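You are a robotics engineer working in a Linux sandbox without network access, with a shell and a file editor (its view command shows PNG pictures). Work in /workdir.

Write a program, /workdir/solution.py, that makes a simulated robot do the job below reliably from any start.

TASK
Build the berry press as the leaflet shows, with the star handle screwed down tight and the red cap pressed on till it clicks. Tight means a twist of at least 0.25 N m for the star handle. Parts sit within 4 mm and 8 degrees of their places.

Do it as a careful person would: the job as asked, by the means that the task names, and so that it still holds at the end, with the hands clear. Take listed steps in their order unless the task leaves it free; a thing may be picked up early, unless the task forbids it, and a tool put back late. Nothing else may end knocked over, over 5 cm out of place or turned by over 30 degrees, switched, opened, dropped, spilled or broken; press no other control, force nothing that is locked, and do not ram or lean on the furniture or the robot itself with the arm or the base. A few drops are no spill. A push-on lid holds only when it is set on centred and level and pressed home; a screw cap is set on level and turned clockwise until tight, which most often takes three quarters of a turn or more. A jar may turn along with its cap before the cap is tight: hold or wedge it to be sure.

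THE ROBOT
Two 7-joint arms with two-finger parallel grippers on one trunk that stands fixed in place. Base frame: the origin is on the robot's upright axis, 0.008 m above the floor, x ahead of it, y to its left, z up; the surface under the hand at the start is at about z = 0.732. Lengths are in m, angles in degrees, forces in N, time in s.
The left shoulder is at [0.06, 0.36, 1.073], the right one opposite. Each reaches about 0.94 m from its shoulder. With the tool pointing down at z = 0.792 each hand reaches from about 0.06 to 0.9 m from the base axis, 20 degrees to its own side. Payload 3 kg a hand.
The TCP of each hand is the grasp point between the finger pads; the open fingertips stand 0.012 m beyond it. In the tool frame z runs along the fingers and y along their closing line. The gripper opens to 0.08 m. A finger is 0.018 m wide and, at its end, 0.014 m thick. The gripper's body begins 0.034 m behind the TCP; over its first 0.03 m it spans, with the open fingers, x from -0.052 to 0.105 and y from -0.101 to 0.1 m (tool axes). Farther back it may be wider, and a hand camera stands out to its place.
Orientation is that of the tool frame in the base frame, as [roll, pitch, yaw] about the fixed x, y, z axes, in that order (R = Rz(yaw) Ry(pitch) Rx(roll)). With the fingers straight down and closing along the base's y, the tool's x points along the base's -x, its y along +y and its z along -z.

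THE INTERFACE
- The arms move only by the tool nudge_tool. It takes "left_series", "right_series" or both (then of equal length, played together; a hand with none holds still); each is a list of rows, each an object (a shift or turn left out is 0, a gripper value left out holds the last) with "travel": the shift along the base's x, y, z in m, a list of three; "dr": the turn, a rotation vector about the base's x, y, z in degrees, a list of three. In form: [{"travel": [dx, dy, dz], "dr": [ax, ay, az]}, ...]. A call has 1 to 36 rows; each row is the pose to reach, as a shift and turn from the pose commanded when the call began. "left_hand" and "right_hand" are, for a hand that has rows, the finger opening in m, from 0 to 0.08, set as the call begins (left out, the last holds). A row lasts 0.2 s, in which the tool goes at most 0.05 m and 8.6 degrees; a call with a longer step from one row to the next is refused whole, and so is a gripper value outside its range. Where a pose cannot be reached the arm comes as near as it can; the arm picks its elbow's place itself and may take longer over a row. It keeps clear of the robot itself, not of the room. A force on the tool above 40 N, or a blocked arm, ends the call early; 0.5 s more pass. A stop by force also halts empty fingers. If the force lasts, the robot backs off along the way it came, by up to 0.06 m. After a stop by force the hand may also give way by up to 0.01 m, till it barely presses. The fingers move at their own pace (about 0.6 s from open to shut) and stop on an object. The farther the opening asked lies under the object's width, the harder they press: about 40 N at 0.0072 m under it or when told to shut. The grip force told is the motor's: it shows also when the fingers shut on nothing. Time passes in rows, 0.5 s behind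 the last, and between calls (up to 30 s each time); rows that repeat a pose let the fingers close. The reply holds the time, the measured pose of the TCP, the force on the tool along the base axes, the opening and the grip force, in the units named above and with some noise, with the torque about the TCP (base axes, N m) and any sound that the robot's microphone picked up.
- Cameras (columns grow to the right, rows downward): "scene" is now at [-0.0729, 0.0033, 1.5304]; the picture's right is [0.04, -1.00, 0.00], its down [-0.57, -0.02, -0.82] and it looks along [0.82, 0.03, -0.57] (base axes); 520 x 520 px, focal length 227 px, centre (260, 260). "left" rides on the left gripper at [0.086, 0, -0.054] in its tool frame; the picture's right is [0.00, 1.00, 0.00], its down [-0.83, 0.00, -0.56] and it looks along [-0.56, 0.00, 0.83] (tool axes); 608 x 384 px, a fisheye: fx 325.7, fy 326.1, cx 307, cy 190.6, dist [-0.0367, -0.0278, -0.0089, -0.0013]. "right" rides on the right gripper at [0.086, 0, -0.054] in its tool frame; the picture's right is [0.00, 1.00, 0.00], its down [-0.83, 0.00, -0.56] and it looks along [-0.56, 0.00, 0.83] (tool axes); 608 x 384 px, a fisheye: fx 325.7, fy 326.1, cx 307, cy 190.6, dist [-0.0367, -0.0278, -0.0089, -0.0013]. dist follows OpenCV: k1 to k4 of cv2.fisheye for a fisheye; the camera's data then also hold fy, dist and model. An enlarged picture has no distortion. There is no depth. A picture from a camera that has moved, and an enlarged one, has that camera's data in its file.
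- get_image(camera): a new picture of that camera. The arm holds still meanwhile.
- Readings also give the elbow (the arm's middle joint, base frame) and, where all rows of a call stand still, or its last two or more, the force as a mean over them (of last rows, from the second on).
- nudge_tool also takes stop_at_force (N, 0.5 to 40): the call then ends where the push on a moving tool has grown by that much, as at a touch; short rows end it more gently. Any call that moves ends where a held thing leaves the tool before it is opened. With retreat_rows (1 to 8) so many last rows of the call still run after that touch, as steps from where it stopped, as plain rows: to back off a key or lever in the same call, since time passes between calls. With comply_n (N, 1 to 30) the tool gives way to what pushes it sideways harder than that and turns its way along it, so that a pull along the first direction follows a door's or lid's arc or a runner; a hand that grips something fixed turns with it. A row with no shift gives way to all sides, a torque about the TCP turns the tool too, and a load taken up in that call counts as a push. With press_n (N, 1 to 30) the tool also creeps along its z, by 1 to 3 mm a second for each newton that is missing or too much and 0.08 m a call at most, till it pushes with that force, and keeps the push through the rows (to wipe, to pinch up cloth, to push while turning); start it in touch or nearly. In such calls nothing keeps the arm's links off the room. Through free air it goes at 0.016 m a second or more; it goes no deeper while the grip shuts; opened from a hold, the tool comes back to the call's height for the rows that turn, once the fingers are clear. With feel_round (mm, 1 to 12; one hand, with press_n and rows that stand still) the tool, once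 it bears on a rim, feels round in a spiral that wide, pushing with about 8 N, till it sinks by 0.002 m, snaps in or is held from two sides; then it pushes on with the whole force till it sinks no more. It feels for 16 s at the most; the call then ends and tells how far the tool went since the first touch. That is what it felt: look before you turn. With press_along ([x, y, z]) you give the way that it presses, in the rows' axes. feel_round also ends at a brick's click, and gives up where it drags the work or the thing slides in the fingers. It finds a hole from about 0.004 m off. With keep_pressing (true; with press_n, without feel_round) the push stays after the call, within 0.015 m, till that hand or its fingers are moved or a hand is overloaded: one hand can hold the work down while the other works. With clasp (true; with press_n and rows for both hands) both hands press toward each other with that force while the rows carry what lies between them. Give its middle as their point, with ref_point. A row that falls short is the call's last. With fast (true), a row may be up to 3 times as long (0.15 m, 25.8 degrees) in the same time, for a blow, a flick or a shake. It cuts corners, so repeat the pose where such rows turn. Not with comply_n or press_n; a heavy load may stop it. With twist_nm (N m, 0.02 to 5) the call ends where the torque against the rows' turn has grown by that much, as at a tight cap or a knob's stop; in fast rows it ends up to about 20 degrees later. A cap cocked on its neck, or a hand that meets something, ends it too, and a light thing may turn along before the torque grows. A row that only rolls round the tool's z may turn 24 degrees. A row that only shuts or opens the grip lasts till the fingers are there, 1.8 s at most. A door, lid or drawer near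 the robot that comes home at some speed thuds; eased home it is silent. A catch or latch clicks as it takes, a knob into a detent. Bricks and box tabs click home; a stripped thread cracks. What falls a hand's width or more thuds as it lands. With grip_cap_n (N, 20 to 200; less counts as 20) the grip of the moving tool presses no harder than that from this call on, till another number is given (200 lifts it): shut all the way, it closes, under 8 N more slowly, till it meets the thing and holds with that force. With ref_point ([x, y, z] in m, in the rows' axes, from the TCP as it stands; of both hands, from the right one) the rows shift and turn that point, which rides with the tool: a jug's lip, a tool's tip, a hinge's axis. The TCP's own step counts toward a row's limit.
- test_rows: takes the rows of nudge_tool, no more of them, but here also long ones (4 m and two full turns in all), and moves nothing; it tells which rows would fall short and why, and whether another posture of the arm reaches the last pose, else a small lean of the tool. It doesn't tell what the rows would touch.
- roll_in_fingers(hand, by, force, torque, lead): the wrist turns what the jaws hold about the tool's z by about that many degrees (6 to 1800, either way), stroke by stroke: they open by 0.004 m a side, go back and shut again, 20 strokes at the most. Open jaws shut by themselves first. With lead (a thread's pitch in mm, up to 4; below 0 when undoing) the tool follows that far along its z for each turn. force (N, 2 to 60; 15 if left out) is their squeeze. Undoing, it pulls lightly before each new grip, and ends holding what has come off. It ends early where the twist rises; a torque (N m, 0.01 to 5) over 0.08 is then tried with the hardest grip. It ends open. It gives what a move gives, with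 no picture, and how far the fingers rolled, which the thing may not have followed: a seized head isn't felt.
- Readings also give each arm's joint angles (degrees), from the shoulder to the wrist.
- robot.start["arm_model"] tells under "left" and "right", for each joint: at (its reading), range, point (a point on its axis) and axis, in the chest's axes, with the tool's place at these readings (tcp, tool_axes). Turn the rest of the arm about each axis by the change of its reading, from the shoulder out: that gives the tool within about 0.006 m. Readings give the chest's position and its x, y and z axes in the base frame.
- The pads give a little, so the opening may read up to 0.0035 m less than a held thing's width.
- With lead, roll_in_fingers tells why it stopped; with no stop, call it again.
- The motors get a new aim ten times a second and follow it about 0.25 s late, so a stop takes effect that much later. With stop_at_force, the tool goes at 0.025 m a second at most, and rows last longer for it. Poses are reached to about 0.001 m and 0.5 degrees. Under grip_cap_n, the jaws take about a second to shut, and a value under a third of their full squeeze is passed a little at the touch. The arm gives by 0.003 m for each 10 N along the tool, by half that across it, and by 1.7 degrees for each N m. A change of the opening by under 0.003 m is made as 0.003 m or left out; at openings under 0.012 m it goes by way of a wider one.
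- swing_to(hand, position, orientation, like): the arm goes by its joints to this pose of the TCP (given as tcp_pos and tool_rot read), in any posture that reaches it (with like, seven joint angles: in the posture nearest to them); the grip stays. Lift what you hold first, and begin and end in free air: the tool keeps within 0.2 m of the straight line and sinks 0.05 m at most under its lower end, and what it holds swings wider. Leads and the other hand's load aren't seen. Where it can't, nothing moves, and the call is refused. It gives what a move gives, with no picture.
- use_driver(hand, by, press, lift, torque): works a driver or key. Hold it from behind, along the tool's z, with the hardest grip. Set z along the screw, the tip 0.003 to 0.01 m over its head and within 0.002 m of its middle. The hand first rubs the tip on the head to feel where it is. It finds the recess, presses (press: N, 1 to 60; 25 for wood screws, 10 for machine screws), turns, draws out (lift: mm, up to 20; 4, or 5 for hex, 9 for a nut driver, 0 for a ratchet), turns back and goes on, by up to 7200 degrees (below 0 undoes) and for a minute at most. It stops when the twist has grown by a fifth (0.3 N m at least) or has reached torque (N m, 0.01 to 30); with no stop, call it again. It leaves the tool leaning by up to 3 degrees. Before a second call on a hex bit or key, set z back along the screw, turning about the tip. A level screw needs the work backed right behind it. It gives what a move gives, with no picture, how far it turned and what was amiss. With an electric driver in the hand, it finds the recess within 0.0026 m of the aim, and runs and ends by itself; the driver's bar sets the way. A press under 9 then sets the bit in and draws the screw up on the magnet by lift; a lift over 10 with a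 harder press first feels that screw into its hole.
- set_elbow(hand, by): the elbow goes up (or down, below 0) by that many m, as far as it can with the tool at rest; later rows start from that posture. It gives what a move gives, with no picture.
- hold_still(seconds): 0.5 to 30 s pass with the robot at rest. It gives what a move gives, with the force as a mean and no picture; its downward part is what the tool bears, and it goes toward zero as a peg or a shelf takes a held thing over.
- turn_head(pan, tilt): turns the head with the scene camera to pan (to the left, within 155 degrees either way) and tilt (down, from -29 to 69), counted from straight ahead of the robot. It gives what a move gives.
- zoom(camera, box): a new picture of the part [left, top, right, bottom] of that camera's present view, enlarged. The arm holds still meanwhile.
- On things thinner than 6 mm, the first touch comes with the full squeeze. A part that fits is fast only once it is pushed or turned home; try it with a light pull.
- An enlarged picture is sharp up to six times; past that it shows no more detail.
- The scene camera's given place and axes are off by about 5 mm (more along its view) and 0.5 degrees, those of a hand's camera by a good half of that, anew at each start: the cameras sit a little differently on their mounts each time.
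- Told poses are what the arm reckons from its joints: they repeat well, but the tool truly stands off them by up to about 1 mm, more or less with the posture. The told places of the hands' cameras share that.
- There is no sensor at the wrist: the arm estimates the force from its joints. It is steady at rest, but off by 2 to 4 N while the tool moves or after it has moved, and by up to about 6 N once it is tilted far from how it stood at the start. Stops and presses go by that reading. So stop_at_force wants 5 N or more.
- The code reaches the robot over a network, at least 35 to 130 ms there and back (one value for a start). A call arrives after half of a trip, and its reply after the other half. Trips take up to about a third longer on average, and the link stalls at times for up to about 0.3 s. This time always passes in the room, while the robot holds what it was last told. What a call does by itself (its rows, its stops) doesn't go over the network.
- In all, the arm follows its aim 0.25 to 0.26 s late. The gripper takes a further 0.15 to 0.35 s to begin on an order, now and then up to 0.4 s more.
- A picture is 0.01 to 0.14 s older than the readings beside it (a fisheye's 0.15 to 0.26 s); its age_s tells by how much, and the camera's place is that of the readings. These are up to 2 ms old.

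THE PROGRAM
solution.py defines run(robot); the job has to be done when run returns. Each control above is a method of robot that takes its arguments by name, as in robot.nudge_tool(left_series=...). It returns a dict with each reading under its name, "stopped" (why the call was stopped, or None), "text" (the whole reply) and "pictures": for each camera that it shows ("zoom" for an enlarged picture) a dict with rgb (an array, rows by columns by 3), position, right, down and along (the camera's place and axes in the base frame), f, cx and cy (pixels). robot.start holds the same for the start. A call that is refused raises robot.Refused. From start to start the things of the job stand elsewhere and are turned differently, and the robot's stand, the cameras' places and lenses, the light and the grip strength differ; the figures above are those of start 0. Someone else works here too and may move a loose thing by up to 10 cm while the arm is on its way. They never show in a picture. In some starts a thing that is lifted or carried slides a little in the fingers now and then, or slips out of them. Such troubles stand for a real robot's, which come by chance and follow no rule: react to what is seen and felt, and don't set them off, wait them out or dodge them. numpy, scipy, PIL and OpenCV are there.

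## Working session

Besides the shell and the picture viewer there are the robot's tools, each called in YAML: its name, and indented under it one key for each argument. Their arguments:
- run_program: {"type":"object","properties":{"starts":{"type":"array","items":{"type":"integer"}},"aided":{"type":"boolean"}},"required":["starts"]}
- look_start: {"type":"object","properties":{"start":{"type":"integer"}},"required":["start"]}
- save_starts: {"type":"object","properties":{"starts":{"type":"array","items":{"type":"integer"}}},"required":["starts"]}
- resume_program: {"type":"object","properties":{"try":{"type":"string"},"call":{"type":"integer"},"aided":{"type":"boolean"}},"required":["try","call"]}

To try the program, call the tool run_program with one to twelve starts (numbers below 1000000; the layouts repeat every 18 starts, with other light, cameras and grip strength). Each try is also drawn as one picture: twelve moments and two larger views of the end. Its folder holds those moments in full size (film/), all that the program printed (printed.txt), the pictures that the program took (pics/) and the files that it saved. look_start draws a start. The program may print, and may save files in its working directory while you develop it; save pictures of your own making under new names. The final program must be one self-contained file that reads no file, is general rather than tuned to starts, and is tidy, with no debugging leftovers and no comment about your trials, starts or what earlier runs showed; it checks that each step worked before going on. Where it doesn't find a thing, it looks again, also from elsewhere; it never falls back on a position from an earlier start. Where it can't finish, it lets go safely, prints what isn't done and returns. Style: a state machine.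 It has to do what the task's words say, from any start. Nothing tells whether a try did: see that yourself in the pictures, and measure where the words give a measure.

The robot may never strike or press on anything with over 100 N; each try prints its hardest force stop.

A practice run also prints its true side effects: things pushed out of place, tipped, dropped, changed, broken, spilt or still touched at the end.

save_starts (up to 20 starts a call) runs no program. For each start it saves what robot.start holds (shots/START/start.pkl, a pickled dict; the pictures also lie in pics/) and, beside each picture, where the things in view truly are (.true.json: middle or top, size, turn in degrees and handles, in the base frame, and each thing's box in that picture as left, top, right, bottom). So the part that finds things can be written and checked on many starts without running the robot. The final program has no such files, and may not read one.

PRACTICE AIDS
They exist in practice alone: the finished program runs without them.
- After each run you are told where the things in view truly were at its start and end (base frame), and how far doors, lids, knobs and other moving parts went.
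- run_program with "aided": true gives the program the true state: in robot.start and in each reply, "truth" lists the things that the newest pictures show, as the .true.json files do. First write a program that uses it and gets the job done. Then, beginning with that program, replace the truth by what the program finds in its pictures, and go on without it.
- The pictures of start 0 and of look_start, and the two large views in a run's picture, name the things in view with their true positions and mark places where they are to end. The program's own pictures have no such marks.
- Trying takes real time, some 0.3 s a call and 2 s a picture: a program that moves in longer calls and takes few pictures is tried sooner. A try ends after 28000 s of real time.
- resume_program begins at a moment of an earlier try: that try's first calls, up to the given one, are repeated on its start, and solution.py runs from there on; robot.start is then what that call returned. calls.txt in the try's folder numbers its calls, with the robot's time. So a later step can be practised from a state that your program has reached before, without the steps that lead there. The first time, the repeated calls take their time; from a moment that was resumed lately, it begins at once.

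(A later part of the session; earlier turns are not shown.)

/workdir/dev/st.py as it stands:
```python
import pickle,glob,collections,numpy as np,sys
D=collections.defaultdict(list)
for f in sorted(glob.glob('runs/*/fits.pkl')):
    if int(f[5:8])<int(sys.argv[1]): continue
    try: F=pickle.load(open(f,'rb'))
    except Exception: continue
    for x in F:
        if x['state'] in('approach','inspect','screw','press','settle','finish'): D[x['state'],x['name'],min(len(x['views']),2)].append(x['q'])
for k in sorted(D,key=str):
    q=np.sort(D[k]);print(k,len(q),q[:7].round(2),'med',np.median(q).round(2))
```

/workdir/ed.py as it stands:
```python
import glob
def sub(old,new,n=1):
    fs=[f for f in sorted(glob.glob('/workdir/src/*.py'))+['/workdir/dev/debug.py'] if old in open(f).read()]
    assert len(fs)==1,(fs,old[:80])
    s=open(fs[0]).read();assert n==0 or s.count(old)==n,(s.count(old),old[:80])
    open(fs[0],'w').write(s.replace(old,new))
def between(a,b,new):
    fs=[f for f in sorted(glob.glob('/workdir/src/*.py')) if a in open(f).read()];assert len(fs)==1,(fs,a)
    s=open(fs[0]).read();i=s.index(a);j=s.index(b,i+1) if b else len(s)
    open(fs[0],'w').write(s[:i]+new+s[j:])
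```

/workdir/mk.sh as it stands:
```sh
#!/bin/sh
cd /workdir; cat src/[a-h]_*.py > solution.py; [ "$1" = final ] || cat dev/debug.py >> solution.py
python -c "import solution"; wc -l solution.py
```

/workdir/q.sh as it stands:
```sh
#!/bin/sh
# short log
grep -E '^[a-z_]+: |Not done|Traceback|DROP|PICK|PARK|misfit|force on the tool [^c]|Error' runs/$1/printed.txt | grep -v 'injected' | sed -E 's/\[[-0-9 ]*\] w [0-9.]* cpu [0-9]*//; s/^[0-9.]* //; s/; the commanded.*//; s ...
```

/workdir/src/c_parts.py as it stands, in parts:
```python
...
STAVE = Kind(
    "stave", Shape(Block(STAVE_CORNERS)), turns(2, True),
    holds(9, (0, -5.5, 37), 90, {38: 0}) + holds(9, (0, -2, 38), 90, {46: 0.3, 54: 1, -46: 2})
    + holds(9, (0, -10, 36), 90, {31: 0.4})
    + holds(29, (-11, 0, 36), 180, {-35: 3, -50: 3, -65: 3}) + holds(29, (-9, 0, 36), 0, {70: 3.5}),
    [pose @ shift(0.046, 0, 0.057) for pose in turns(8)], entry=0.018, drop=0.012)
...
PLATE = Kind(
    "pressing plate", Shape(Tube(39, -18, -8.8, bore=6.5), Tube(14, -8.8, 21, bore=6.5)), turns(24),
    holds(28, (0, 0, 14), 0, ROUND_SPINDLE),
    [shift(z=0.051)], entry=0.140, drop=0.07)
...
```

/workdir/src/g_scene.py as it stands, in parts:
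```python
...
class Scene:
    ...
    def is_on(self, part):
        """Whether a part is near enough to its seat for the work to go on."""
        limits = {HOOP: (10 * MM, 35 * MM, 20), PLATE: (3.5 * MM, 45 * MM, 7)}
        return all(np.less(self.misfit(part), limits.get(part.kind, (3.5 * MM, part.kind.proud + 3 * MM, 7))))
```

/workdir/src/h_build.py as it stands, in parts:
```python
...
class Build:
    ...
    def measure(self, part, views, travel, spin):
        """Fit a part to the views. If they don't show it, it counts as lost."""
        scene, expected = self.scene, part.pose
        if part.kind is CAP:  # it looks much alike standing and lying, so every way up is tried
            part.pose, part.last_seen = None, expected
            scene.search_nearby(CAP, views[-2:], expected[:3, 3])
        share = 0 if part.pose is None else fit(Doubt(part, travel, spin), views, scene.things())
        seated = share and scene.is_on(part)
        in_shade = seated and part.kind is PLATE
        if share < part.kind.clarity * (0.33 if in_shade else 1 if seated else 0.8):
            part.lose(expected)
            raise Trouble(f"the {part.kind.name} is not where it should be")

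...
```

run_program:
  starts: [28,64,300,301,302,303,304,305,306,307]
  aided: true

```text
start 28: the program ran to its end; ended at 1293 s after 642 calls; force stops 0; side effects: none; picture: runs/046_start28/film.png
truly, at the start (base frame, m): berry press pan middle [0.633, 0.034, 0.834], turned 3.0 degrees; oak stave middle [0.721, 0.168, 0.794], turned -92.0 degrees; oak stave middle [0.723, 0.22, 0.794], turned -92.0 degrees; oak stave middle [0.725, 0.272, 0.794], turned -92.0 degrees; oak stave middle [0.727, 0.324, 0.794], turned -92.0 degrees; oak stave middle [0.622, 0.172, 0.794], turned -92.0 degrees; oak stave middle [0.623, 0.224, 0.794], turned -92.0 degrees; oak stave middle [0.625, 0.276, 0.794], turned -92.0 degrees; oak stave middle [0.627, 0.328, 0.794], turned -92.0 degrees; basket hoop middle [0.715, -0.157, 0.758], turned -92.0 degrees; pressing plate middle [0.699, -0.333, 0.77], turned 52.0 degrees; spacer block middle [0.56, -0.159, 0.771], turned -15.0 degrees; thrust washer middle [0.541, -0.298, 0.754], turned -4.0 degrees; star handle middle [0.529, -0.373, 0.752], turned -157.0 degrees; spindle cap middle [0.523, 0.256, 0.748], turned 87.0 degrees; press parts board middle [0.666, 0.025, 0.751], turned -92.0 degrees
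truly, at the end (base frame, m): berry press pan middle [0.633, 0.034, 0.834], turned 3.0 degrees; oak stave middle [0.678, 0.049, 0.806], turned -177.0 degrees; oak stave middle [0.598, 0.077, 0.806], turned 138.0 degrees; oak stave middle [0.663, 0.08, 0.806], turned -132.0 degrees; oak stave middle [0.629, 0.092, 0.806], turned 93.0 degrees; oak stave middle [0.586, 0.043, 0.806], turned -177.0 degrees; oak stave middle [0.667, 0.015, 0.806], turned -42.0 degrees; oak stave middle [0.634, -0.001, 0.806], turned 93.0 degrees; oak stave middle [0.601, 0.011, 0.806], turned -132.0 degrees; basket hoop middle [0.632, 0.046, 0.824], turned -43.0 degrees; pressing plate middle [0.632, 0.045, 0.8], turned 100.0 degrees; spacer block middle [0.632, 0.046, 0.843], turned -23.0 degrees; thrust washer middle [0.631, 0.045, 0.869], turned 74.0 degrees; star handle middle [0.632, 0.046, 0.886], turned -83.0 degrees; spindle cap middle [0.632, 0.046, 0.917], turned 10.0 degrees

start 64: the program ran to its end; ended at 2069 s after 822 calls; force stops 0; side effects: none; picture: runs/046_start64/film.png
truly, at the start (base frame, m): berry press pan middle [0.733, 0.03, 0.83], turned 3.0 degrees; oak stave middle [0.821, 0.165, 0.79], turned -92.0 degrees; oak stave middle [0.823, 0.217, 0.79], turned -92.0 degrees; oak stave middle [0.825, 0.269, 0.79], turned -92.0 degrees; oak stave middle [0.827, 0.321, 0.79], turned -92.0 degrees; oak stave middle [0.721, 0.168, 0.79], turned -92.0 degrees; oak stave middle [0.723, 0.22, 0.79], turned -92.0 degrees; oak stave middle [0.725, 0.272, 0.79], turned -92.0 degrees; oak stave middle [0.727, 0.324, 0.79], turned -92.0 degrees; basket hoop middle [0.815, -0.16, 0.754], turned -92.0 degrees; pressing plate middle [0.799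, -0.337, 0.766], turned 52.0 degrees; spacer block middle [0.66, -0.163, 0.767], turned -15.0 degrees; thrust washer middle [0.641, -0.302, 0.75], turned -4.0 degrees; star handle middle [0.629, -0.377, 0.749], turned -157.0 degrees; spindle cap middle [0.623, 0.253, 0.745], turned 87.0 degrees
truly, at the end (base frame, m): berry press pan middle [0.735, 0.03, 0.83], turned 4.0 degrees; oak stave middle [0.731, 0.089, 0.802], turned -86.0 degrees; oak stave middle [0.737, -0.003, 0.802], turned -85.0 degrees; oak stave middle [0.769, 0.012, 0.803], turned -43.0 degrees; oak stave middle [0.689, 0.039, 0.802], turned -176.0 degrees; oak stave middle [0.78, 0.045, 0.802], turned -177.0 degrees; oak stave middle [0.7, 0.073, 0.802], turned 139.0 degrees; oak stave middle [0.704, 0.008, 0.802], turned -131.0 degrees; oak stave middle [0.765, 0.077, 0.802], turned -131.0 degrees; basket hoop middle [0.734, 0.044, 0.821], turned -91.0 degrees; pressing plate middle [0.734, 0.042, 0.796], turned 85.0 degrees; spacer block middle [0.735, 0.042, 0.839], turned 50.0 degrees; thrust washer middle [0.734, 0.042, 0.866], turned -150.0 degrees; star handle middle [0.734, 0.042, 0.883], turned -13.0 degrees; spindle cap middle [0.734, 0.042, 0.914], turned 173.0 degrees

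start 300: the program ran to its end; ended at 1181 s after 566 calls; force stops 0; side effects: none; picture: runs/046_start300/film.png
truly, at the start (base frame, m): berry press pan middle [0.646, 0.051, 0.841], turned -92.0 degrees; oak stave middle [0.708, 0.195, 0.801], turned -92.0 degrees; oak stave middle [0.71, 0.246, 0.801], turned -92.0 degrees; oak stave middle [0.711, 0.298, 0.801], turned -92.0 degrees; oak stave middle [0.713, 0.35, 0.801], turned -92.0 degrees; oak stave middle [0.608, 0.198, 0.801], turned -92.0 degrees; oak stave middle [0.61, 0.25, 0.801], turned -92.0 degrees; oak stave middle [0.611, 0.302, 0.801], turned -92.0 degrees; oak stave middle [0.613, 0.354, 0.801], turned -92.0 degrees; basket hoop middle [0.703, -0.13, 0.765], turned -92.0 degrees; pressing plate middle [0.672, -0.356, 0.774], turned 67.0 degrees; spacer block middle [0.51, -0.068, 0.775], turned 97.0 degrees; thrust washer middle [0.775, -0.285, 0.76], turned 178.0 degrees; star handle middle [0.546, -0.261, 0.768], turned 133.0 degrees; spindle cap middle [0.662, 0.255, 0.766], turned -72.0 degrees; press parts board middle [0.653, 0.051, 0.759], turned -92.0 degrees
truly, at the end (base frame, m): berry press pan middle [0.647, 0.051, 0.841], turned -92.0 degrees; oak stave middle [0.705, 0.05, 0.813], turned 177.0 degrees; oak stave middle [0.66, 0.097, 0.813], turned 88.0 degrees; oak stave middle [0.692, 0.083, 0.813], turned -137.0 degrees; oak stave middle [0.627, 0.085, 0.813], turned 133.0 degrees; oak stave middle [0.613, 0.052, 0.813], turned 178.0 degrees; oak stave middle [0.625, 0.02, 0.813], turned -137.0 degrees; oak stave middle [0.689, 0.018, 0.813], turned -47.0 degrees; oak stave middle [0.657, 0.005, 0.813], turned 88.0 degrees; basket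 hoop middle [0.657, 0.052, 0.831], turned -72.0 degrees; pressing plate middle [0.659, 0.052, 0.807], turned 122.0 degrees; spacer block middle [0.659, 0.05, 0.85], turned -136.0 degrees; thrust washer middle [0.659, 0.051, 0.877], turned 146.0 degrees; star handle middle [0.659, 0.051, 0.894], turned -107.0 degrees; spindle cap middle [0.659, 0.051, 0.924], turned -67.0 degrees

start 301: the program ran to its end; ended at 925 s after 474 calls; force stops 0; side effects: none; picture: runs/046_start301/film.png
truly, at the start (base frame, m): berry press pan middle [0.672, -0.031, 0.839], turned -93.0 degrees; oak stave middle [0.737, 0.111, 0.799], turned -93.0 degrees; oak stave middle [0.74, 0.163, 0.799], turned -93.0 degrees; oak stave middle [0.743, 0.215, 0.799], turned -93.0 degrees; oak stave middle [0.745, 0.266, 0.799], turned -93.0 degrees; oak stave middle [0.637, 0.116, 0.799], turned -93.0 degrees; oak stave middle [0.64, 0.168, 0.799], turned -93.0 degrees; oak stave middle [0.643, 0.22, 0.799], turned -93.0 degrees; oak stave middle [0.646, 0.272, 0.799], turned -93.0 degrees; basket hoop middle [0.763, -0.23, 0.763], turned -2.0 degrees; pressing plate middle [0.751, -0.36, 0.775], turned -1.0 degrees; spacer block middle [0.655, -0.271, 0.776], turned -153.0 degrees; thrust washer middle [0.626, -0.423, 0.757], turned -78.0 degrees; star handle middle [0.624, -0.351, 0.766], turned 133.0 degrees; spindle cap middle [0.684, 0.354, 0.764], turned 93.0 degrees; berry press leaflet middle [0.952, -0.244, 0.878], turned -93.0 degrees
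truly, at the end (base frame, m): berry press pan middle [0.672, -0.031, 0.839], turned -93.0 degrees; oak stave middle [0.638, -0.029, 0.811], turned 177.0 degrees; oak stave middle [0.65, -0.062, 0.811], turned -138.0 degrees; oak stave middle [0.714, -0.066, 0.811], turned -48.0 degrees; oak stave middle [0.718, -0.001, 0.811], turned -139.0 degrees; oak stave middle [0.682, -0.077, 0.811], turned 87.0 degrees; oak stave middle [0.653, 0.003, 0.811], turned -48.0 degrees; oak stave middle [0.687, 0.015, 0.811], turned 87.0 degrees; oak stave middle [0.73, -0.034, 0.811], turned -2.0 degrees; basket hoop middle [0.683, -0.032, 0.83], turned -2.0 degrees; pressing plate middle [0.683, -0.031, 0.805], turned 26.0 degrees; spacer block middle [0.684, -0.031, 0.848], turned -140.0 degrees; thrust washer middle [0.683, -0.031, 0.875], turned -8.0 degrees; star handle middle [0.684, -0.032, 0.892], turned -175.0 degrees; spindle cap middle [0.684, -0.032, 0.922], turned 96.0 degrees

start 302: the program ran to its end; ended at 1000 s after 491 calls; force stops 0; side effects: none; picture: runs/046_start302/film.png
truly, at the start (base frame, m): berry press pan middle [0.661, 0.126, 0.831], turned -94.0 degrees; oak stave middle [0.728, 0.267, 0.791], turned -94.0 degrees; oak stave middle [0.732, 0.319, 0.791], turned -94.0 degrees; oak stave middle [0.735, 0.371, 0.791], turned -94.0 degrees; oak stave middle [0.739, 0.423, 0.791], turned -94.0 degrees; oak stave middle [0.628, 0.274, 0.791], turned -94.0 degrees; oak stave middle [0.632, 0.326, 0.791], turned -94.0 degrees; oak stave middle [0.636, 0.378, 0.791], turned -94.0 degrees; oak stave middle [0.639, 0.43, 0.791], turned -94.0 degrees; basket hoop middle [0.711, -0.057, 0.755], turned -94.0 degrees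; pressing plate middle [0.692, -0.254, 0.767], turned 137.0 degrees; spacer block middle [0.52, 0.01, 0.765], turned 178.0 degrees; thrust washer middle [0.644, -0.158, 0.751], turned 134.0 degrees; star handle middle [0.548, -0.218, 0.758], turned 27.0 degrees; spindle cap middle [0.806, 0.429, 0.756], turned -5.0 degrees; berry press leaflet middle [0.916, -0.138, 0.869], turned -93.0 degrees
truly, at the end (base frame, m): berry press pan middle [0.661, 0.126, 0.831], turned -94.0 degrees; oak stave middle [0.676, 0.172, 0.803], turned -94.0 degrees; oak stave middle [0.643, 0.161, 0.803], turned 131.0 degrees; oak stave middle [0.708, 0.156, 0.803], turned -139.0 degrees; oak stave middle [0.627, 0.128, 0.803], turned -4.0 degrees; oak stave middle [0.638, 0.095, 0.803], turned 41.0 degrees; oak stave middle [0.67, 0.08, 0.803], turned 86.0 degrees; oak stave middle [0.703, 0.09, 0.803], turned 131.0 degrees; oak stave middle [0.719, 0.122, 0.803], turned -3.0 degrees; basket hoop middle [0.673, 0.125, 0.821], turned -49.0 degrees; pressing plate middle [0.673, 0.125, 0.797], turned 133.0 degrees; spacer block middle [0.673, 0.125, 0.84], turned 11.0 degrees; thrust washer middle [0.673, 0.125, 0.867], turned -155.0 degrees; star handle middle [0.673, 0.126, 0.884], turned -168.0 degrees; spindle cap middle [0.673, 0.126, 0.914], turned -11.0 degrees

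start 303: the program ran to its end; ended at 971 s after 492 calls; force stops 0; side effects: none; picture: runs/046_start303/film.png
truly, at the start (base frame, m): berry press pan middle [0.619, 0.06, 0.839], turned -90.0 degrees; oak stave middle [0.716, 0.211, 0.799], turned -83.0 degrees; oak stave middle [0.71, 0.262, 0.799], turned -83.0 degrees; oak stave middle [0.704, 0.314, 0.799], turned -83.0 degrees; oak stave middle [0.698, 0.366, 0.799], turned -83.0 degrees; oak stave middle [0.617, 0.199, 0.799], turned -83.0 degrees; oak stave middle [0.611, 0.251, 0.799], turned -83.0 degrees; oak stave middle [0.604, 0.302, 0.799], turned -83.0 degrees; oak stave middle [0.598, 0.354, 0.799], turned -83.0 degrees; basket hoop middle [0.759, -0.112, 0.763], turned -83.0 degrees; pressing plate middle [0.77, -0.278, 0.775], turned -63.0 degrees; spacer block middle [0.669, -0.349, 0.773], turned 121.0 degrees; thrust washer middle [0.602, -0.184, 0.759], turned 47.0 degrees; star handle middle [0.608, -0.107, 0.766], turned 138.0 degrees; spindle cap middle [0.565, 0.394, 0.764], turned 89.0 degrees; press parts board middle [0.683, 0.061, 0.757], turned -83.0 degrees
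truly, at the end (base frame, m): berry press pan middle [0.619, 0.06, 0.839], turned -90.0 degrees; oak stave middle [0.585, 0.06, 0.811], turned 0.0 degrees; oak stave middle [0.664, 0.092, 0.811], turned -135.0 degrees; oak stave middle [0.631, 0.106, 0.811], turned -90.0 degrees; oak stave middle [0.599, 0.093, 0.811], turned -45.0 degrees; oak stave middle [0.677, 0.06, 0.811], turned 0.0 degrees; oak stave middle [0.598, 0.027, 0.811], turned -135.0 degrees; oak stave middle [0.663, 0.026, 0.811], turned -45.0 degrees; oak stave middle [0.631, 0.014, 0.811], turned 90.0 degrees; basket hoop middle [0.631, 0.06, 0.829], turned -33.0 degrees; pressing plate middle [0.631, 0.059, 0.805], turned -64.0 degrees; spacer block middle [0.632, 0.059, 0.848], turned -15.0 degrees; thrust washer middle [0.631, 0.059, 0.875], turned 46.0 degrees; star handle middle [0.631, 0.06, 0.892], turned 132.0 degrees; spindle cap middle [0.631, 0.06, 0.922], turned 87.0 degrees

start 304: the program ran to its end; ended at 1031 s after 521 calls; force stops 0; side effects: none; picture: runs/046_start304/film.png
truly, at the start (base frame, m): berry press pan middle [0.641, -0.008, 0.843], turned -89.0 degrees; oak stave middle [0.694, 0.138, 0.803], turned -89.0 degrees; oak stave middle [0.693, 0.19, 0.803], turned -89.0 degrees; oak stave middle [0.692, 0.242, 0.803], turned -89.0 degrees; oak stave middle [0.691, 0.294, 0.803], turned -89.0 degrees; oak stave middle [0.594, 0.136, 0.803], turned -89.0 degrees; oak stave middle [0.593, 0.188, 0.803], turned -89.0 degrees; oak stave middle [0.592, 0.24, 0.803], turned -89.0 degrees; oak stave middle [0.591, 0.292, 0.803], turned -89.0 degrees; basket hoop middle [0.712, -0.215, 0.767], turned 124.0 degrees; pressing plate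 middle [0.747, -0.401, 0.778], turned 82.0 degrees; spacer block middle [0.536, 0.109, 0.78], turned 4.0 degrees; thrust washer middle [0.517, -0.21, 0.76], turned -72.0 degrees; star handle middle [0.634, -0.413, 0.761], turned 5.0 degrees; spindle cap middle [0.752, 0.253, 0.768], turned -94.0 degrees; press parts board middle [0.648, -0.008, 0.76], turned -89.0 degrees
truly, at the end (base frame, m): berry press pan middle [0.641, -0.008, 0.843], turned -89.0 degrees; oak stave middle [0.699, -0.007, 0.815], turned -179.0 degrees; oak stave middle [0.62, 0.023, 0.815], turned 137.0 degrees; oak stave middle [0.684, 0.025, 0.815], turned -135.0 degrees; oak stave middle [0.652, 0.038, 0.815], turned -89.0 degrees; oak stave middle [0.607, -0.009, 0.815], turned 1.0 degrees; oak stave middle [0.686, -0.04, 0.815], turned 136.0 degrees; oak stave middle [0.621, -0.042, 0.815], turned 46.0 degrees; oak stave middle [0.654, -0.055, 0.815], turned 91.0 degrees; basket hoop middle [0.654, -0.009, 0.833], turned 127.0 degrees; pressing plate middle [0.653, -0.008, 0.809], turned 128.0 degrees; spacer block middle [0.654, -0.008, 0.852], turned 5.0 degrees; thrust washer middle [0.654, -0.008, 0.878], turned 65.0 degrees; star handle middle [0.653, -0.008, 0.895], turned 17.0 degrees; spindle cap middle [0.653, -0.008, 0.926], turned -94.0 degrees

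start 305: the program ran to its end; ended at 1083 s after 548 calls; force stops 0; side effects: none; picture: runs/046_start305/film.png
truly, at the start (base frame, m): berry press pan middle [0.586, 0.051, 0.84], turned 77.0 degrees; oak stave middle [0.655, 0.204, 0.8], turned -85.0 degrees; oak stave middle [0.651, 0.255, 0.8], turned -85.0 degrees; oak stave middle [0.646, 0.307, 0.8], turned -85.0 degrees; oak stave middle [0.642, 0.359, 0.8], turned -85.0 degrees; oak stave middle [0.556, 0.195, 0.8], turned -85.0 degrees; oak stave middle [0.551, 0.247, 0.8], turned -85.0 degrees; oak stave middle [0.547, 0.298, 0.8], turned -85.0 degrees; oak stave middle [0.542, 0.35, 0.8], turned -85.0 degrees; basket hoop middle [0.689, -0.12, 0.764], turned -85.0 degrees; pressing plate middle [0.682, -0.243, 0.776], turned -72.0 degrees; spacer block middle [0.517, -0.225, 0.777], turned 101.0 degrees; thrust washer middle [0.636, -0.371, 0.751], turned -171.0 degrees; star handle middle [0.57, -0.299, 0.767], turned -166.0 degrees; spindle cap middle [0.572, 0.395, 0.765], turned -107.0 degrees; press parts board middle [0.618, 0.055, 0.757], turned -85.0 degrees
truly, at the end (base frame, m): berry press pan middle [0.586, 0.051, 0.84], turned 77.0 degrees; oak stave middle [0.585, 0.099, 0.812], turned -103.0 degrees; oak stave middle [0.55, 0.093, 0.812], turned -58.0 degrees; oak stave middle [0.614, 0.078, 0.812], turned -148.0 degrees; oak stave middle [0.53, 0.064, 0.812], turned 167.0 degrees; oak stave middle [0.619, 0.043, 0.812], turned -13.0 degrees; oak stave middle [0.535, 0.029, 0.812], turned -148.0 degrees; oak stave middle [0.599, 0.014, 0.812], turned -58.0 degrees; oak stave middle [0.564, 0.008, 0.812], turned -103.0 degrees; basket hoop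 middle [0.574, 0.054, 0.83], turned -51.0 degrees; pressing plate middle [0.575, 0.054, 0.806], turned -41.0 degrees; spacer block middle [0.574, 0.054, 0.849], turned -162.0 degrees; thrust washer middle [0.575, 0.053, 0.875], turned -168.0 degrees; star handle middle [0.574, 0.054, 0.892], turned -179.0 degrees; spindle cap middle [0.574, 0.054, 0.923], turned -115.0 degrees

start 306: the program ran to its end; ended at 1630 s after 668 calls; force stops 0; side effects: none; picture: runs/046_start306/film.png
truly, at the start (base frame, m): berry press pan middle [0.654, 0.003, 0.835], turned -84.0 degrees; oak stave middle [0.695, 0.153, 0.795], turned -84.0 degrees; oak stave middle [0.69, 0.205, 0.795], turned -84.0 degrees; oak stave middle [0.685, 0.257, 0.795], turned -84.0 degrees; oak stave middle [0.679, 0.308, 0.795], turned -84.0 degrees; oak stave middle [0.596, 0.143, 0.795], turned -84.0 degrees; oak stave middle [0.591, 0.195, 0.795], turned -84.0 degrees; oak stave middle [0.585, 0.246, 0.795], turned -84.0 degrees; oak stave middle [0.58, 0.298, 0.795], turned -84.0 degrees; basket hoop middle [0.734, -0.169, 0.759], turned -84.0 degrees; pressing plate middle [0.742, -0.358, 0.771], turned -84.0 degrees; spacer block middle [0.625, -0.408, 0.769], turned 82.0 degrees; thrust washer middle [0.616, -0.198, 0.755], turned 47.0 degrees; star handle middle [0.586, -0.315, 0.762], turned 3.0 degrees; spindle cap middle [0.532, 0.273, 0.76], turned -131.0 degrees; press parts board middle [0.661, 0.004, 0.753], turned -84.0 degrees
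truly, at the end (base frame, m): berry press pan middle [0.654, 0.003, 0.835], turned -84.0 degrees; oak stave middle [0.712, 0.009, 0.807], turned -174.0 degrees; oak stave middle [0.661, 0.051, 0.807], turned -84.0 degrees; oak stave middle [0.695, 0.041, 0.807], turned 51.0 degrees; oak stave middle [0.63, 0.033, 0.807], turned -39.0 degrees; oak stave middle [0.62, 0.0, 0.807], turned 6.0 degrees; oak stave middle [0.702, -0.025, 0.807], turned -39.0 degrees; oak stave middle [0.637, -0.031, 0.807], turned 51.0 degrees; oak stave middle [0.67, -0.042, 0.807], turned 96.0 degrees; basket hoop middle [0.665, 0.005, 0.825], turned -78.0 degrees; pressing plate middle [0.666, 0.004, 0.801], turned -66.0 degrees; spacer block middle [0.665, 0.004, 0.844], turned 176.0 degrees; thrust washer middle [0.666, 0.004, 0.871], turned 83.0 degrees; star handle middle [0.666, 0.004, 0.888], turned -100.0 degrees; spindle cap middle [0.666, 0.004, 0.919], turned -125.0 degrees

start 307: the program ran to its end; ended at 1112 s after 543 calls; force stops 0; side effects: none; picture: runs/046_start307/film.png
truly, at the start (base frame, m): berry press pan middle [0.785, 0.143, 0.826], turned -86.0 degrees; oak stave middle [0.831, 0.292, 0.786], turned -86.0 degrees; oak stave middle [0.827, 0.344, 0.786], turned -86.0 degrees; oak stave middle [0.823, 0.396, 0.786], turned -86.0 degrees; oak stave middle [0.819, 0.447, 0.786], turned -86.0 degrees; oak stave middle [0.731, 0.284, 0.786], turned -86.0 degrees; oak stave middle [0.727, 0.336, 0.786], turned -86.0 degrees; oak stave middle [0.723, 0.388, 0.786], turned -86.0 degrees; oak stave middle [0.719, 0.44, 0.786], turned -86.0 degrees; basket hoop middle [0.86, -0.032, 0.75], turned -86.0 degrees; pressing plate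 middle [0.917, -0.177, 0.762], turned -37.0 degrees; spacer block middle [0.703, -0.007, 0.763], turned 113.0 degrees; thrust washer middle [0.756, -0.134, 0.746], turned 30.0 degrees; star handle middle [0.681, -0.256, 0.745], turned 26.0 degrees; spindle cap middle [0.676, 0.4, 0.751], turned -91.0 degrees; press parts board middle [0.792, 0.144, 0.744], turned -86.0 degrees
truly, at the end (base frame, m): berry press pan middle [0.785, 0.143, 0.826], turned -86.0 degrees; oak stave middle [0.801, 0.1, 0.798], turned -86.0 degrees; oak stave middle [0.832, 0.114, 0.798], turned -41.0 degrees; oak stave middle [0.751, 0.14, 0.798], turned -175.0 degrees; oak stave middle [0.843, 0.148, 0.798], turned -176.0 degrees; oak stave middle [0.762, 0.174, 0.798], turned -41.0 degrees; oak stave middle [0.767, 0.109, 0.798], turned -131.0 degrees; oak stave middle [0.827, 0.179, 0.798], turned -131.0 degrees; oak stave middle [0.794, 0.19, 0.798], turned -86.0 degrees; basket hoop middle [0.798, 0.145, 0.818], turned -115.0 degrees; pressing plate middle [0.796, 0.144, 0.792], turned -4.0 degrees; spacer block middle [0.797, 0.145, 0.835], turned 109.0 degrees; thrust washer middle [0.796, 0.144, 0.862], turned 109.0 degrees; star handle middle [0.797, 0.144, 0.879], turned -42.0 degrees; spindle cap middle [0.797, 0.144, 0.909], turned -81.0 degrees
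```

```bash
cd /workdir; ls -d runs/* | tail -3; for s in 28 64 300 301 302 303 304 305 306 307; do echo == $s $(grep -c 'press is built' runs/046_start$s/printed.txt); ./q.sh 046_start$s | grep -v -E 'PICK|^OK|PARK'; done; diff <(cat src/[a-h]_*.py dev/debug.py) runs/046_start307/solution.py && echo same
```

```text
runs/046_start306
runs/046_start307
runs/046_start64
== 28 1
carry: the stave is not in the fingers
carry: the left hand did not arrive: the held thing left the tool
park: the stave needs another grip
approach: the spacer is not where it should be
== 64 1
carry: the left hand did not arrive: the held thing left the tool
carry: the stave is not in the fingers
park: the stave needs another grip
carry: the left hand did not arrive: the held thing left the tool
pick: the stave is not in the fingers
insert: the stave caught on its way down
park: the stave needs another grip
insert: the washer caught on its way down
== 300 1
carry: the stave is not in the fingers
carry: the left hand did not arrive: the held thing left the tool
== 301 1
== 302 1
== 303 1
== 304 1
inspect: the spacer is not where it should be
== 305 1
carry: the stave is not in the fingers
carry: the right hand did not arrive: the held thing left the tool
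carry: the spacer is not in the fingers
== 306 1
carry: the right hand did not arrive: the held thing left the tool
carry: the right hand did not arrive: the held thing left the tool
carry: the right hand did not arrive: the held thing left the tool
park: the star handle needs another grip
== 307 1
approach: the spacer is not where it should be
same
```

```bash
cd /workdir; for x in "28 approach:.the.spacer" "304 inspect:" "307 approach:" "64 washer.caught" "64 pick:.the" "64 stave.caught"; do set -- $x; echo "== $1"; grep -B6 -A7 -E "$2" runs/046_start$1/printed.txt | sed 's/ *$//' | grep -v -E 'fit pan|RECOVER|set_elbow' | cut -c1-175 | head -11; done; export OMP_NUM_THREADS=1; python dev/st.py 45
```

```text
== 28
      #467 fit plate v2 q0.67 moved [ -0.4  -0.1 -10.8] [-0.5  0.2  0. ] tilt 1/0 err [-0.9  0.9 -0.7]
      misfit [ 0.4 -0.5  0.7] hoop d0@174 z76 t1 plate d1@246 z51 t0 | -0 -180 -2 -2 0 0 0 0
842.6 # 467 APPROACH spacer r [ 46  53   9  66 -55  76 -66] w 0.0795 cpu 227
      #470 fit block v1 q0.85 moved [-0.3  1.6 -0.3] [1.2 1.  1.5] tilt 1/0 err [-0.3  0.5 -1.2]
      #473 fit block v2 q0.00 moved [ 0.1 -0.1 -0.2] [-0.1  0.   0.1] tilt 1/0 err [-59.2  63.5  -1.3]
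approach: the spacer is not where it should be
856.3 # 475 FIND spacer r [ 31  27   3 112 -42  74 -37] w 0.0795 cpu 230
      #495 fit block v2 q0.85 moved [ 2.2  0.2 -0.1] [-0.7 -0.4  1. ] tilt 1/0 err [ 0.1 -0.3 -1.3]
      #495 fit block v2 q0.84 moved [-3.8 -4.8 -7.7] [-18.1  23.4   0.6] tilt 1/0 err [-0.2 -0.1 -0.4]
      #495 fit block v2 q0.86 moved [ 6.9 -5.2 -7.3] [-22.4 -19.9  -0.3] tilt 0/0 err [-0.5 -0.1 -0. ]
      #495 fit block v2 q0.84 moved [ 7.3  5.5 -7.6] [ 21.1 -19.9   0.2] tilt 1/0 err [-0.5 -0.4 -0.3]
== 304
      #360 fit block v1 q0.83 moved [ 0.6 -0.3  0.1] [ 1.2  0.5 -0.1] tilt 1/1 err [-0.4  0.2  0.8]
611.1 # 361 INSERT spacer r [ 41  30  -1  96 -54  61 -66] w 0.0449 cpu 87 cost 1.11 lift 8 hold -1
622.6 # 365 INSPECT spacer r [ 41  34  -1  97 -56  58 -62] w 0.0529 cpu 87
      #371 fit block v2 q0.64 moved [ 0.7  0.1 -2.1] [-1.1  0.6 -0. ] tilt 1/0 err [ 0.  -0.7  0.3]
inspect: the spacer is not where it should be
630.3 # 373 FIND spacer r [ 46  39   0  82 -50  68 -67] w 0.0799 cpu 88
      #393 fit block v2 q0.71 moved [ 1.2 -0.2 -0.2] [-0.6 -0.3  0.7] tilt 1/0 err [ 0.4 -0.5 -0.3]
      #393 fit block v2 q0.72 moved [ 1.1 -0.2 -9.8] [-0.5 -0.3  0.1] tilt 1/0 err [ 0.4 -0.5  0.1]
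      #393 fit block v2 q0.73 moved [ 1.   0.2 -2.6] [-0.8 -0.3 -0.6] tilt 1/0 err [ 0.4 -0.5 -0.2]
652.7 # 393 INSPECT spacer r [  8  26   5 110  70  57  52] w 0.0799 cpu 99
== 307
      #358 fit plate v2 q0.63 moved [-0.  -0.  -9.9] [-0.6  0.   0. ] tilt 1/0 err [0.8 0.  1.1]
      misfit [0.8 0.6 0.6] hoop d2@134 z77 t2 plate d1@256 z51 t0 | -3 0 0 0 -0 -0 1 -0
626.1 # 358 APPROACH spacer r [  19   57   28   71  -62   24 -132] w 0.08 cpu 80
      #366 fit block v1 q0.97 moved [0.3 0.1 1.2] [-0.7  0.6  0. ] tilt 1/0 err [-0.2  0.4  0.7]
      #369 fit block v2 q0.00 moved [-0.   0.   0.1] [-0.  0.  0.] tilt 1/0 err [-12.2  66.4   0.7]
approach: the spacer is not where it should be
654.8 # 371 FIND spacer l [ 30  42   7  92 -71  47 -65] w 0.0798 cpu 82
      #389 fit block v2 q0.85 moved [-0.7  0.1  0.9] [-0.6 -0.4  0.5] tilt 1/0 err [0.9 0.1 0.2]
      #389 fit block v2 q0.85 moved [ 4.5 -4.6 -6.2] [-21.9 -19.1  -0.7] tilt 1/0 err [0.3 0.5 1.6]
      #389 fit block v2 q0.85 moved [ 9.3  6.4 -6.7] [ 21.6 -19.5  -0.3] tilt 1/0 err [0.4 0.2 1.1]
678.3 # 389 APPROACH spacer r [-39  56  62 105  16  33  82] w 0.08 cpu 93
== 64
      #704 fit washer v1 q0.82 moved [-0.1  0.2  0.3] [-0. -0. -0.] tilt 0/21 err [-2.1 -1.3 -2.3]
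      #704 fit washer v1 q0.82 moved [-1.7  0.2  1.6] [-0.1 -2.7 -0.2] tilt 3/21 err [-2.3 -1.3 -4.4]
      #704 fit washer v1 q0.82 moved [ 3.4  0.2 -3. ] [ 1.3 -2.5 -0.9] tilt 3/21 err [-2.1 -1.4  2.4]
1720.2 # 705 INSERT washer r [ 36  41  -3  87 -63  33 -85] w 0.0296 cpu 828 cost 0.85 lift 1 hold -1
    1721.9 # 706 nudge_tool ['stopped in row 5 (right hand): the force on the tool changed by as much as was asked'] [0.7369, 0.0437, 0.9309] [1.7, -1.0, 0.8] 0.0296
insert: the washer caught on its way down
1724.4 # 708 CARRY washer r [ 34  36  -1  87 -59  36 -90] w 0.0296 cpu 828
      #709 fit washer v1 q0.88 moved [ 0.7 -0.3  0.5] [ 0. -0.  0.] tilt 0/16 err [-1.7 -1.8 -2.3]
      #709 fit washer v1 q0.90 moved [ 1.2 -0.3  0.2] [ 0.1 -3.3  0.1] tilt 3/16 err [-1.6 -1.8 -1.7]
      #709 fit washer v1 q0.90 moved [ 0.9 -0.8  0.2] [ 5.3 -4.5  3. ] tilt 7/16 err [-1.7 -1.2 -1.9]
      #712 fit washer v1 q0.83 moved [ 0.2  0.2 -0.3] [-0.  -0.1 -0. ] tilt 0/16 err [-2.  -2.  -1.9]
== 64
      #474 fit stave v2 q0.74 moved [-1.4 -4.3  0.5] [ 2.  -0.7  3.7] tilt 90/90 err [ 2.  -1.2  0.1]
1226.0 # 474 APPROACH stave l [ 63  17 -47 134 -65  49 -45] w 0.08 cpu 672
      #477 fit stave v1 q0.94 moved [-1.5  0.4  1.2] [-0.3  0.1  0. ] tilt 90/90 err [ 0.4 -0.7  1.4]
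      #480 fit stave v2 q0.90 moved [-0.3  0.6 -1.3] [-1.2  0.4 -0. ] tilt 90/90 err [ 0.1 -0.2  0.1]
      #483 fit stave v3 q0.89 moved [ 0.1 -0.2  0.2] [-0.6 -0.2  0.1] tilt 90/90 err [ 0.2 -0.3  0.3]
1271.3 # 483 PICK stave l [   8   63   -5   54    5   83 -185] w 0.058 cpu 681 cost 2.09 lift 0 hold 343
pick: the stave is not in the fingers
1281.0 # 488 FIND stave l [   7   63   -4   54    4   83 -185] w 0.0159 cpu 681
    1281.0 # 489 test_rows ['left hand would fall short: row 3, 4, 5, 6 (row 3: the arm is stretched; short by 0.008 m and 0.0 degrees; another posture of the arm reaches the 
    1281.0 # 490 test_rows ['left hand would fall short: row 3, 4 (row 3: the arm is stretched; short by 0.008 m and 0.0 degrees; another posture of the arm reaches the last p
    1281.0 # 491 test_rows ['left hand would fall short: row 4, 5, 6, 7, 8 (row 4: the arm is stretched; short by 0.069 m and 0.0 degrees; another posture of the arm reaches t
== 64
      #535 fit stave v1 q0.88 moved [-0.6  0.1  1.4] [-0.2 -1.7  0.2] tilt 2/2 err [0.4 0.1 2. ]
      #535 fit stave v1 q0.88 moved [-0.5 -0.5  1.2] [ 1.8 -2.1  1.9] tilt 2/2 err [-0.3 -0.2  2. ]
1370.0 # 536 INSERT stave l [-19  57  48 108  14 -18 -60] w 0.0081 cpu 741 cost 2.32 lift 9 hold -1
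    1371.6 # 537 nudge_tool ['stopped in row 5 (left hand): the force on the tool changed by as much as was asked'] [0.7499, 0.0867, 0.865] [-1.5, -0.5, -2.1] 0.0081
    1388.8 # 538 nudge_tool ['the left tool went since the first touch: [0.0047, 0.003, -0.0025]'] [0.7546, 0.0897, 0.8624] [-7.6, 0.4, 8.4] 0.0081
insert: the stave caught on its way down
1391.4 # 540 PARK stave l [-17  49  46 109  16 -16 -54] w 0.0081 cpu 741
park: the stave needs another grip
1405.0 # 547 FIND stave l [ 36  44 -18 101  40 -15 -16] w 0.0229 cpu 741
      #568 fit stave v2 q0.59 moved [ 1.  -1.5 -1.2] [-0.5 -0.2  0.4] tilt 1/0 err [ 0.6 -2.4  0.4]
      #568 fit stave v2 q0.57 moved [ 0.7 -0.7 -0.4] [0.1 0.9 0.8] tilt 1/180 err [ 0.  -1.9  1.2]
('approach', 'hoop', 1) 19 [0.8  0.82 0.83 0.84 0.84 0.85 0.85] med 0.87
('approach', 'hoop', 2) 19 [0.8  0.82 0.84 0.84 0.84 0.85 0.85] med 0.87
('approach', 'pressing plate', 1) 21 [0.7  0.72 0.72 0.73 0.8  0.82 0.82] med 0.86
('approach', 'pressing plate', 2) 21 [0.55 0.62 0.63 0.67 0.68 0.69 0.71] med 0.76
('approach', 'red cap', 1) 74 [0.   0.   0.   0.   0.16 0.46 0.56] med 0.87
('approach', 'red cap', 2) 211 [0.   0.   0.   0.   0.   0.   0.28] med 0.64
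('approach', 'spacer', 1) 22 [0.71 0.78 0.78 0.81 0.82 0.85 0.87] med 0.9
('approach', 'spacer', 2) 22 [0.   0.   0.7  0.7  0.73 0.74 0.78] med 0.84
('approach', 'star handle', 1) 22 [0.73 0.73 0.74 0.75 0.75 0.78 0.78] med 0.8
('approach', 'star handle', 2) 22 [0.47 0.5  0.59 0.72 0.72 0.74 0.74] med 0.78
('approach', 'stave', 1) 161 [0.26 0.29 0.72 0.76 0.78 0.78 0.81] med 0.9
('approach', 'stave', 2) 160 [0.63 0.64 0.71 0.71 0.71 0.71 0.72] med 0.86
('approach', 'washer', 1) 18 [0.7  0.71 0.78 0.81 0.82 0.83 0.83] med 0.86
('approach', 'washer', 2) 18 [0.7  0.71 0.78 0.79 0.79 0.81 0.81] med 0.84
('finish', 'hoop', 2) 17 [0.79 0.82 0.82 0.83 0.84 0.85 0.85] med 0.87
('finish', 'pan', 2) 32 [0.62 0.63 0.65 0.66 0.66 0.66 0.72] med 0.76
('inspect', 'hoop', 2) 18 [0.75 0.83 0.88 0.88 0.89 0.9  0.91] med 0.92
('inspect', 'pan', 2) 498 [0.2 0.2 0.2 0.2 0.2 0.2 0.2] med 0.76
('inspect', 'pressing plate', 2) 18 [0.4  0.46 0.52 0.53 0.55 0.59 0.62] med 0.64
('inspect', 'red cap', 2) 43 [0.86 0.87 0.87 0.88 0.9  0.91 0.91] med 0.95
('inspect', 'spacer', 2) 19 [0.64 0.66 0.67 0.69 0.7  0.7  0.77] med 0.78
('inspect', 'star handle', 2) 18 [0.65 0.74 0.78 0.79 0.8  0.81 0.83] med 0.84
('inspect', 'stave', 2) 144 [0.72 0.72 0.75 0.76 0.77 0.77 0.78] med 0.86
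('inspect', 'washer', 2) 18 [0.78 0.79 0.8  0.81 0.81 0.81 0.83] med 0.84
('press', 'pan', 2) 59 [0.55 0.56 0.57 0.59 0.61 0.62 0.63] med 0.74
('press', 'red cap', 2) 47 [0.92 0.92 0.92 0.92 0.92 0.93 0.93] med 0.95
('screw', 'pan', 2) 51 [0.6  0.6  0.6  0.62 0.62 0.64 0.64] med 0.75
('screw', 'star handle', 2) 18 [0.75 0.76 0.77 0.79 0.79 0.8  0.8 ] med 0.82
('settle', 'hoop', 2) 36 [0.79 0.81 0.83 0.84 0.84 0.84 0.85] med 0.88
('settle', 'pan', 2) 123 [0.52 0.53 0.53 0.54 0.54 0.56 0.56] med 0.73
```

```bash
cd /workdir; cat > /tmp/e.py <<'E'
from ed import *
sub('''        seated = share and scene.is_on(part)
        in_shade = seated and part.kind is PLATE
        if share < part.kind.clarity * (0.33 if in_shade else 1 if seated else 0.8):''','''        least = 0.85 * part.kind.clarity
        if share and scene.is_on(part):  # a stave's neighbours share its edges, and the basket shades the plate
            least = {STAVE: STAVE.clarity, PLATE: PLATE.clarity / 3}.get(part.kind, least)
        if share < least:''')
E
PYTHONPATH=. python /tmp/e.py; ./mk.sh; python -c "
from PIL import Image
im=Image.open('runs/045_start47/film.png');print(im.size);im.thumbnail((1500,1500));im.save('a.png')"
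```

```text
1844 solution.py
(1280, 1000)
```

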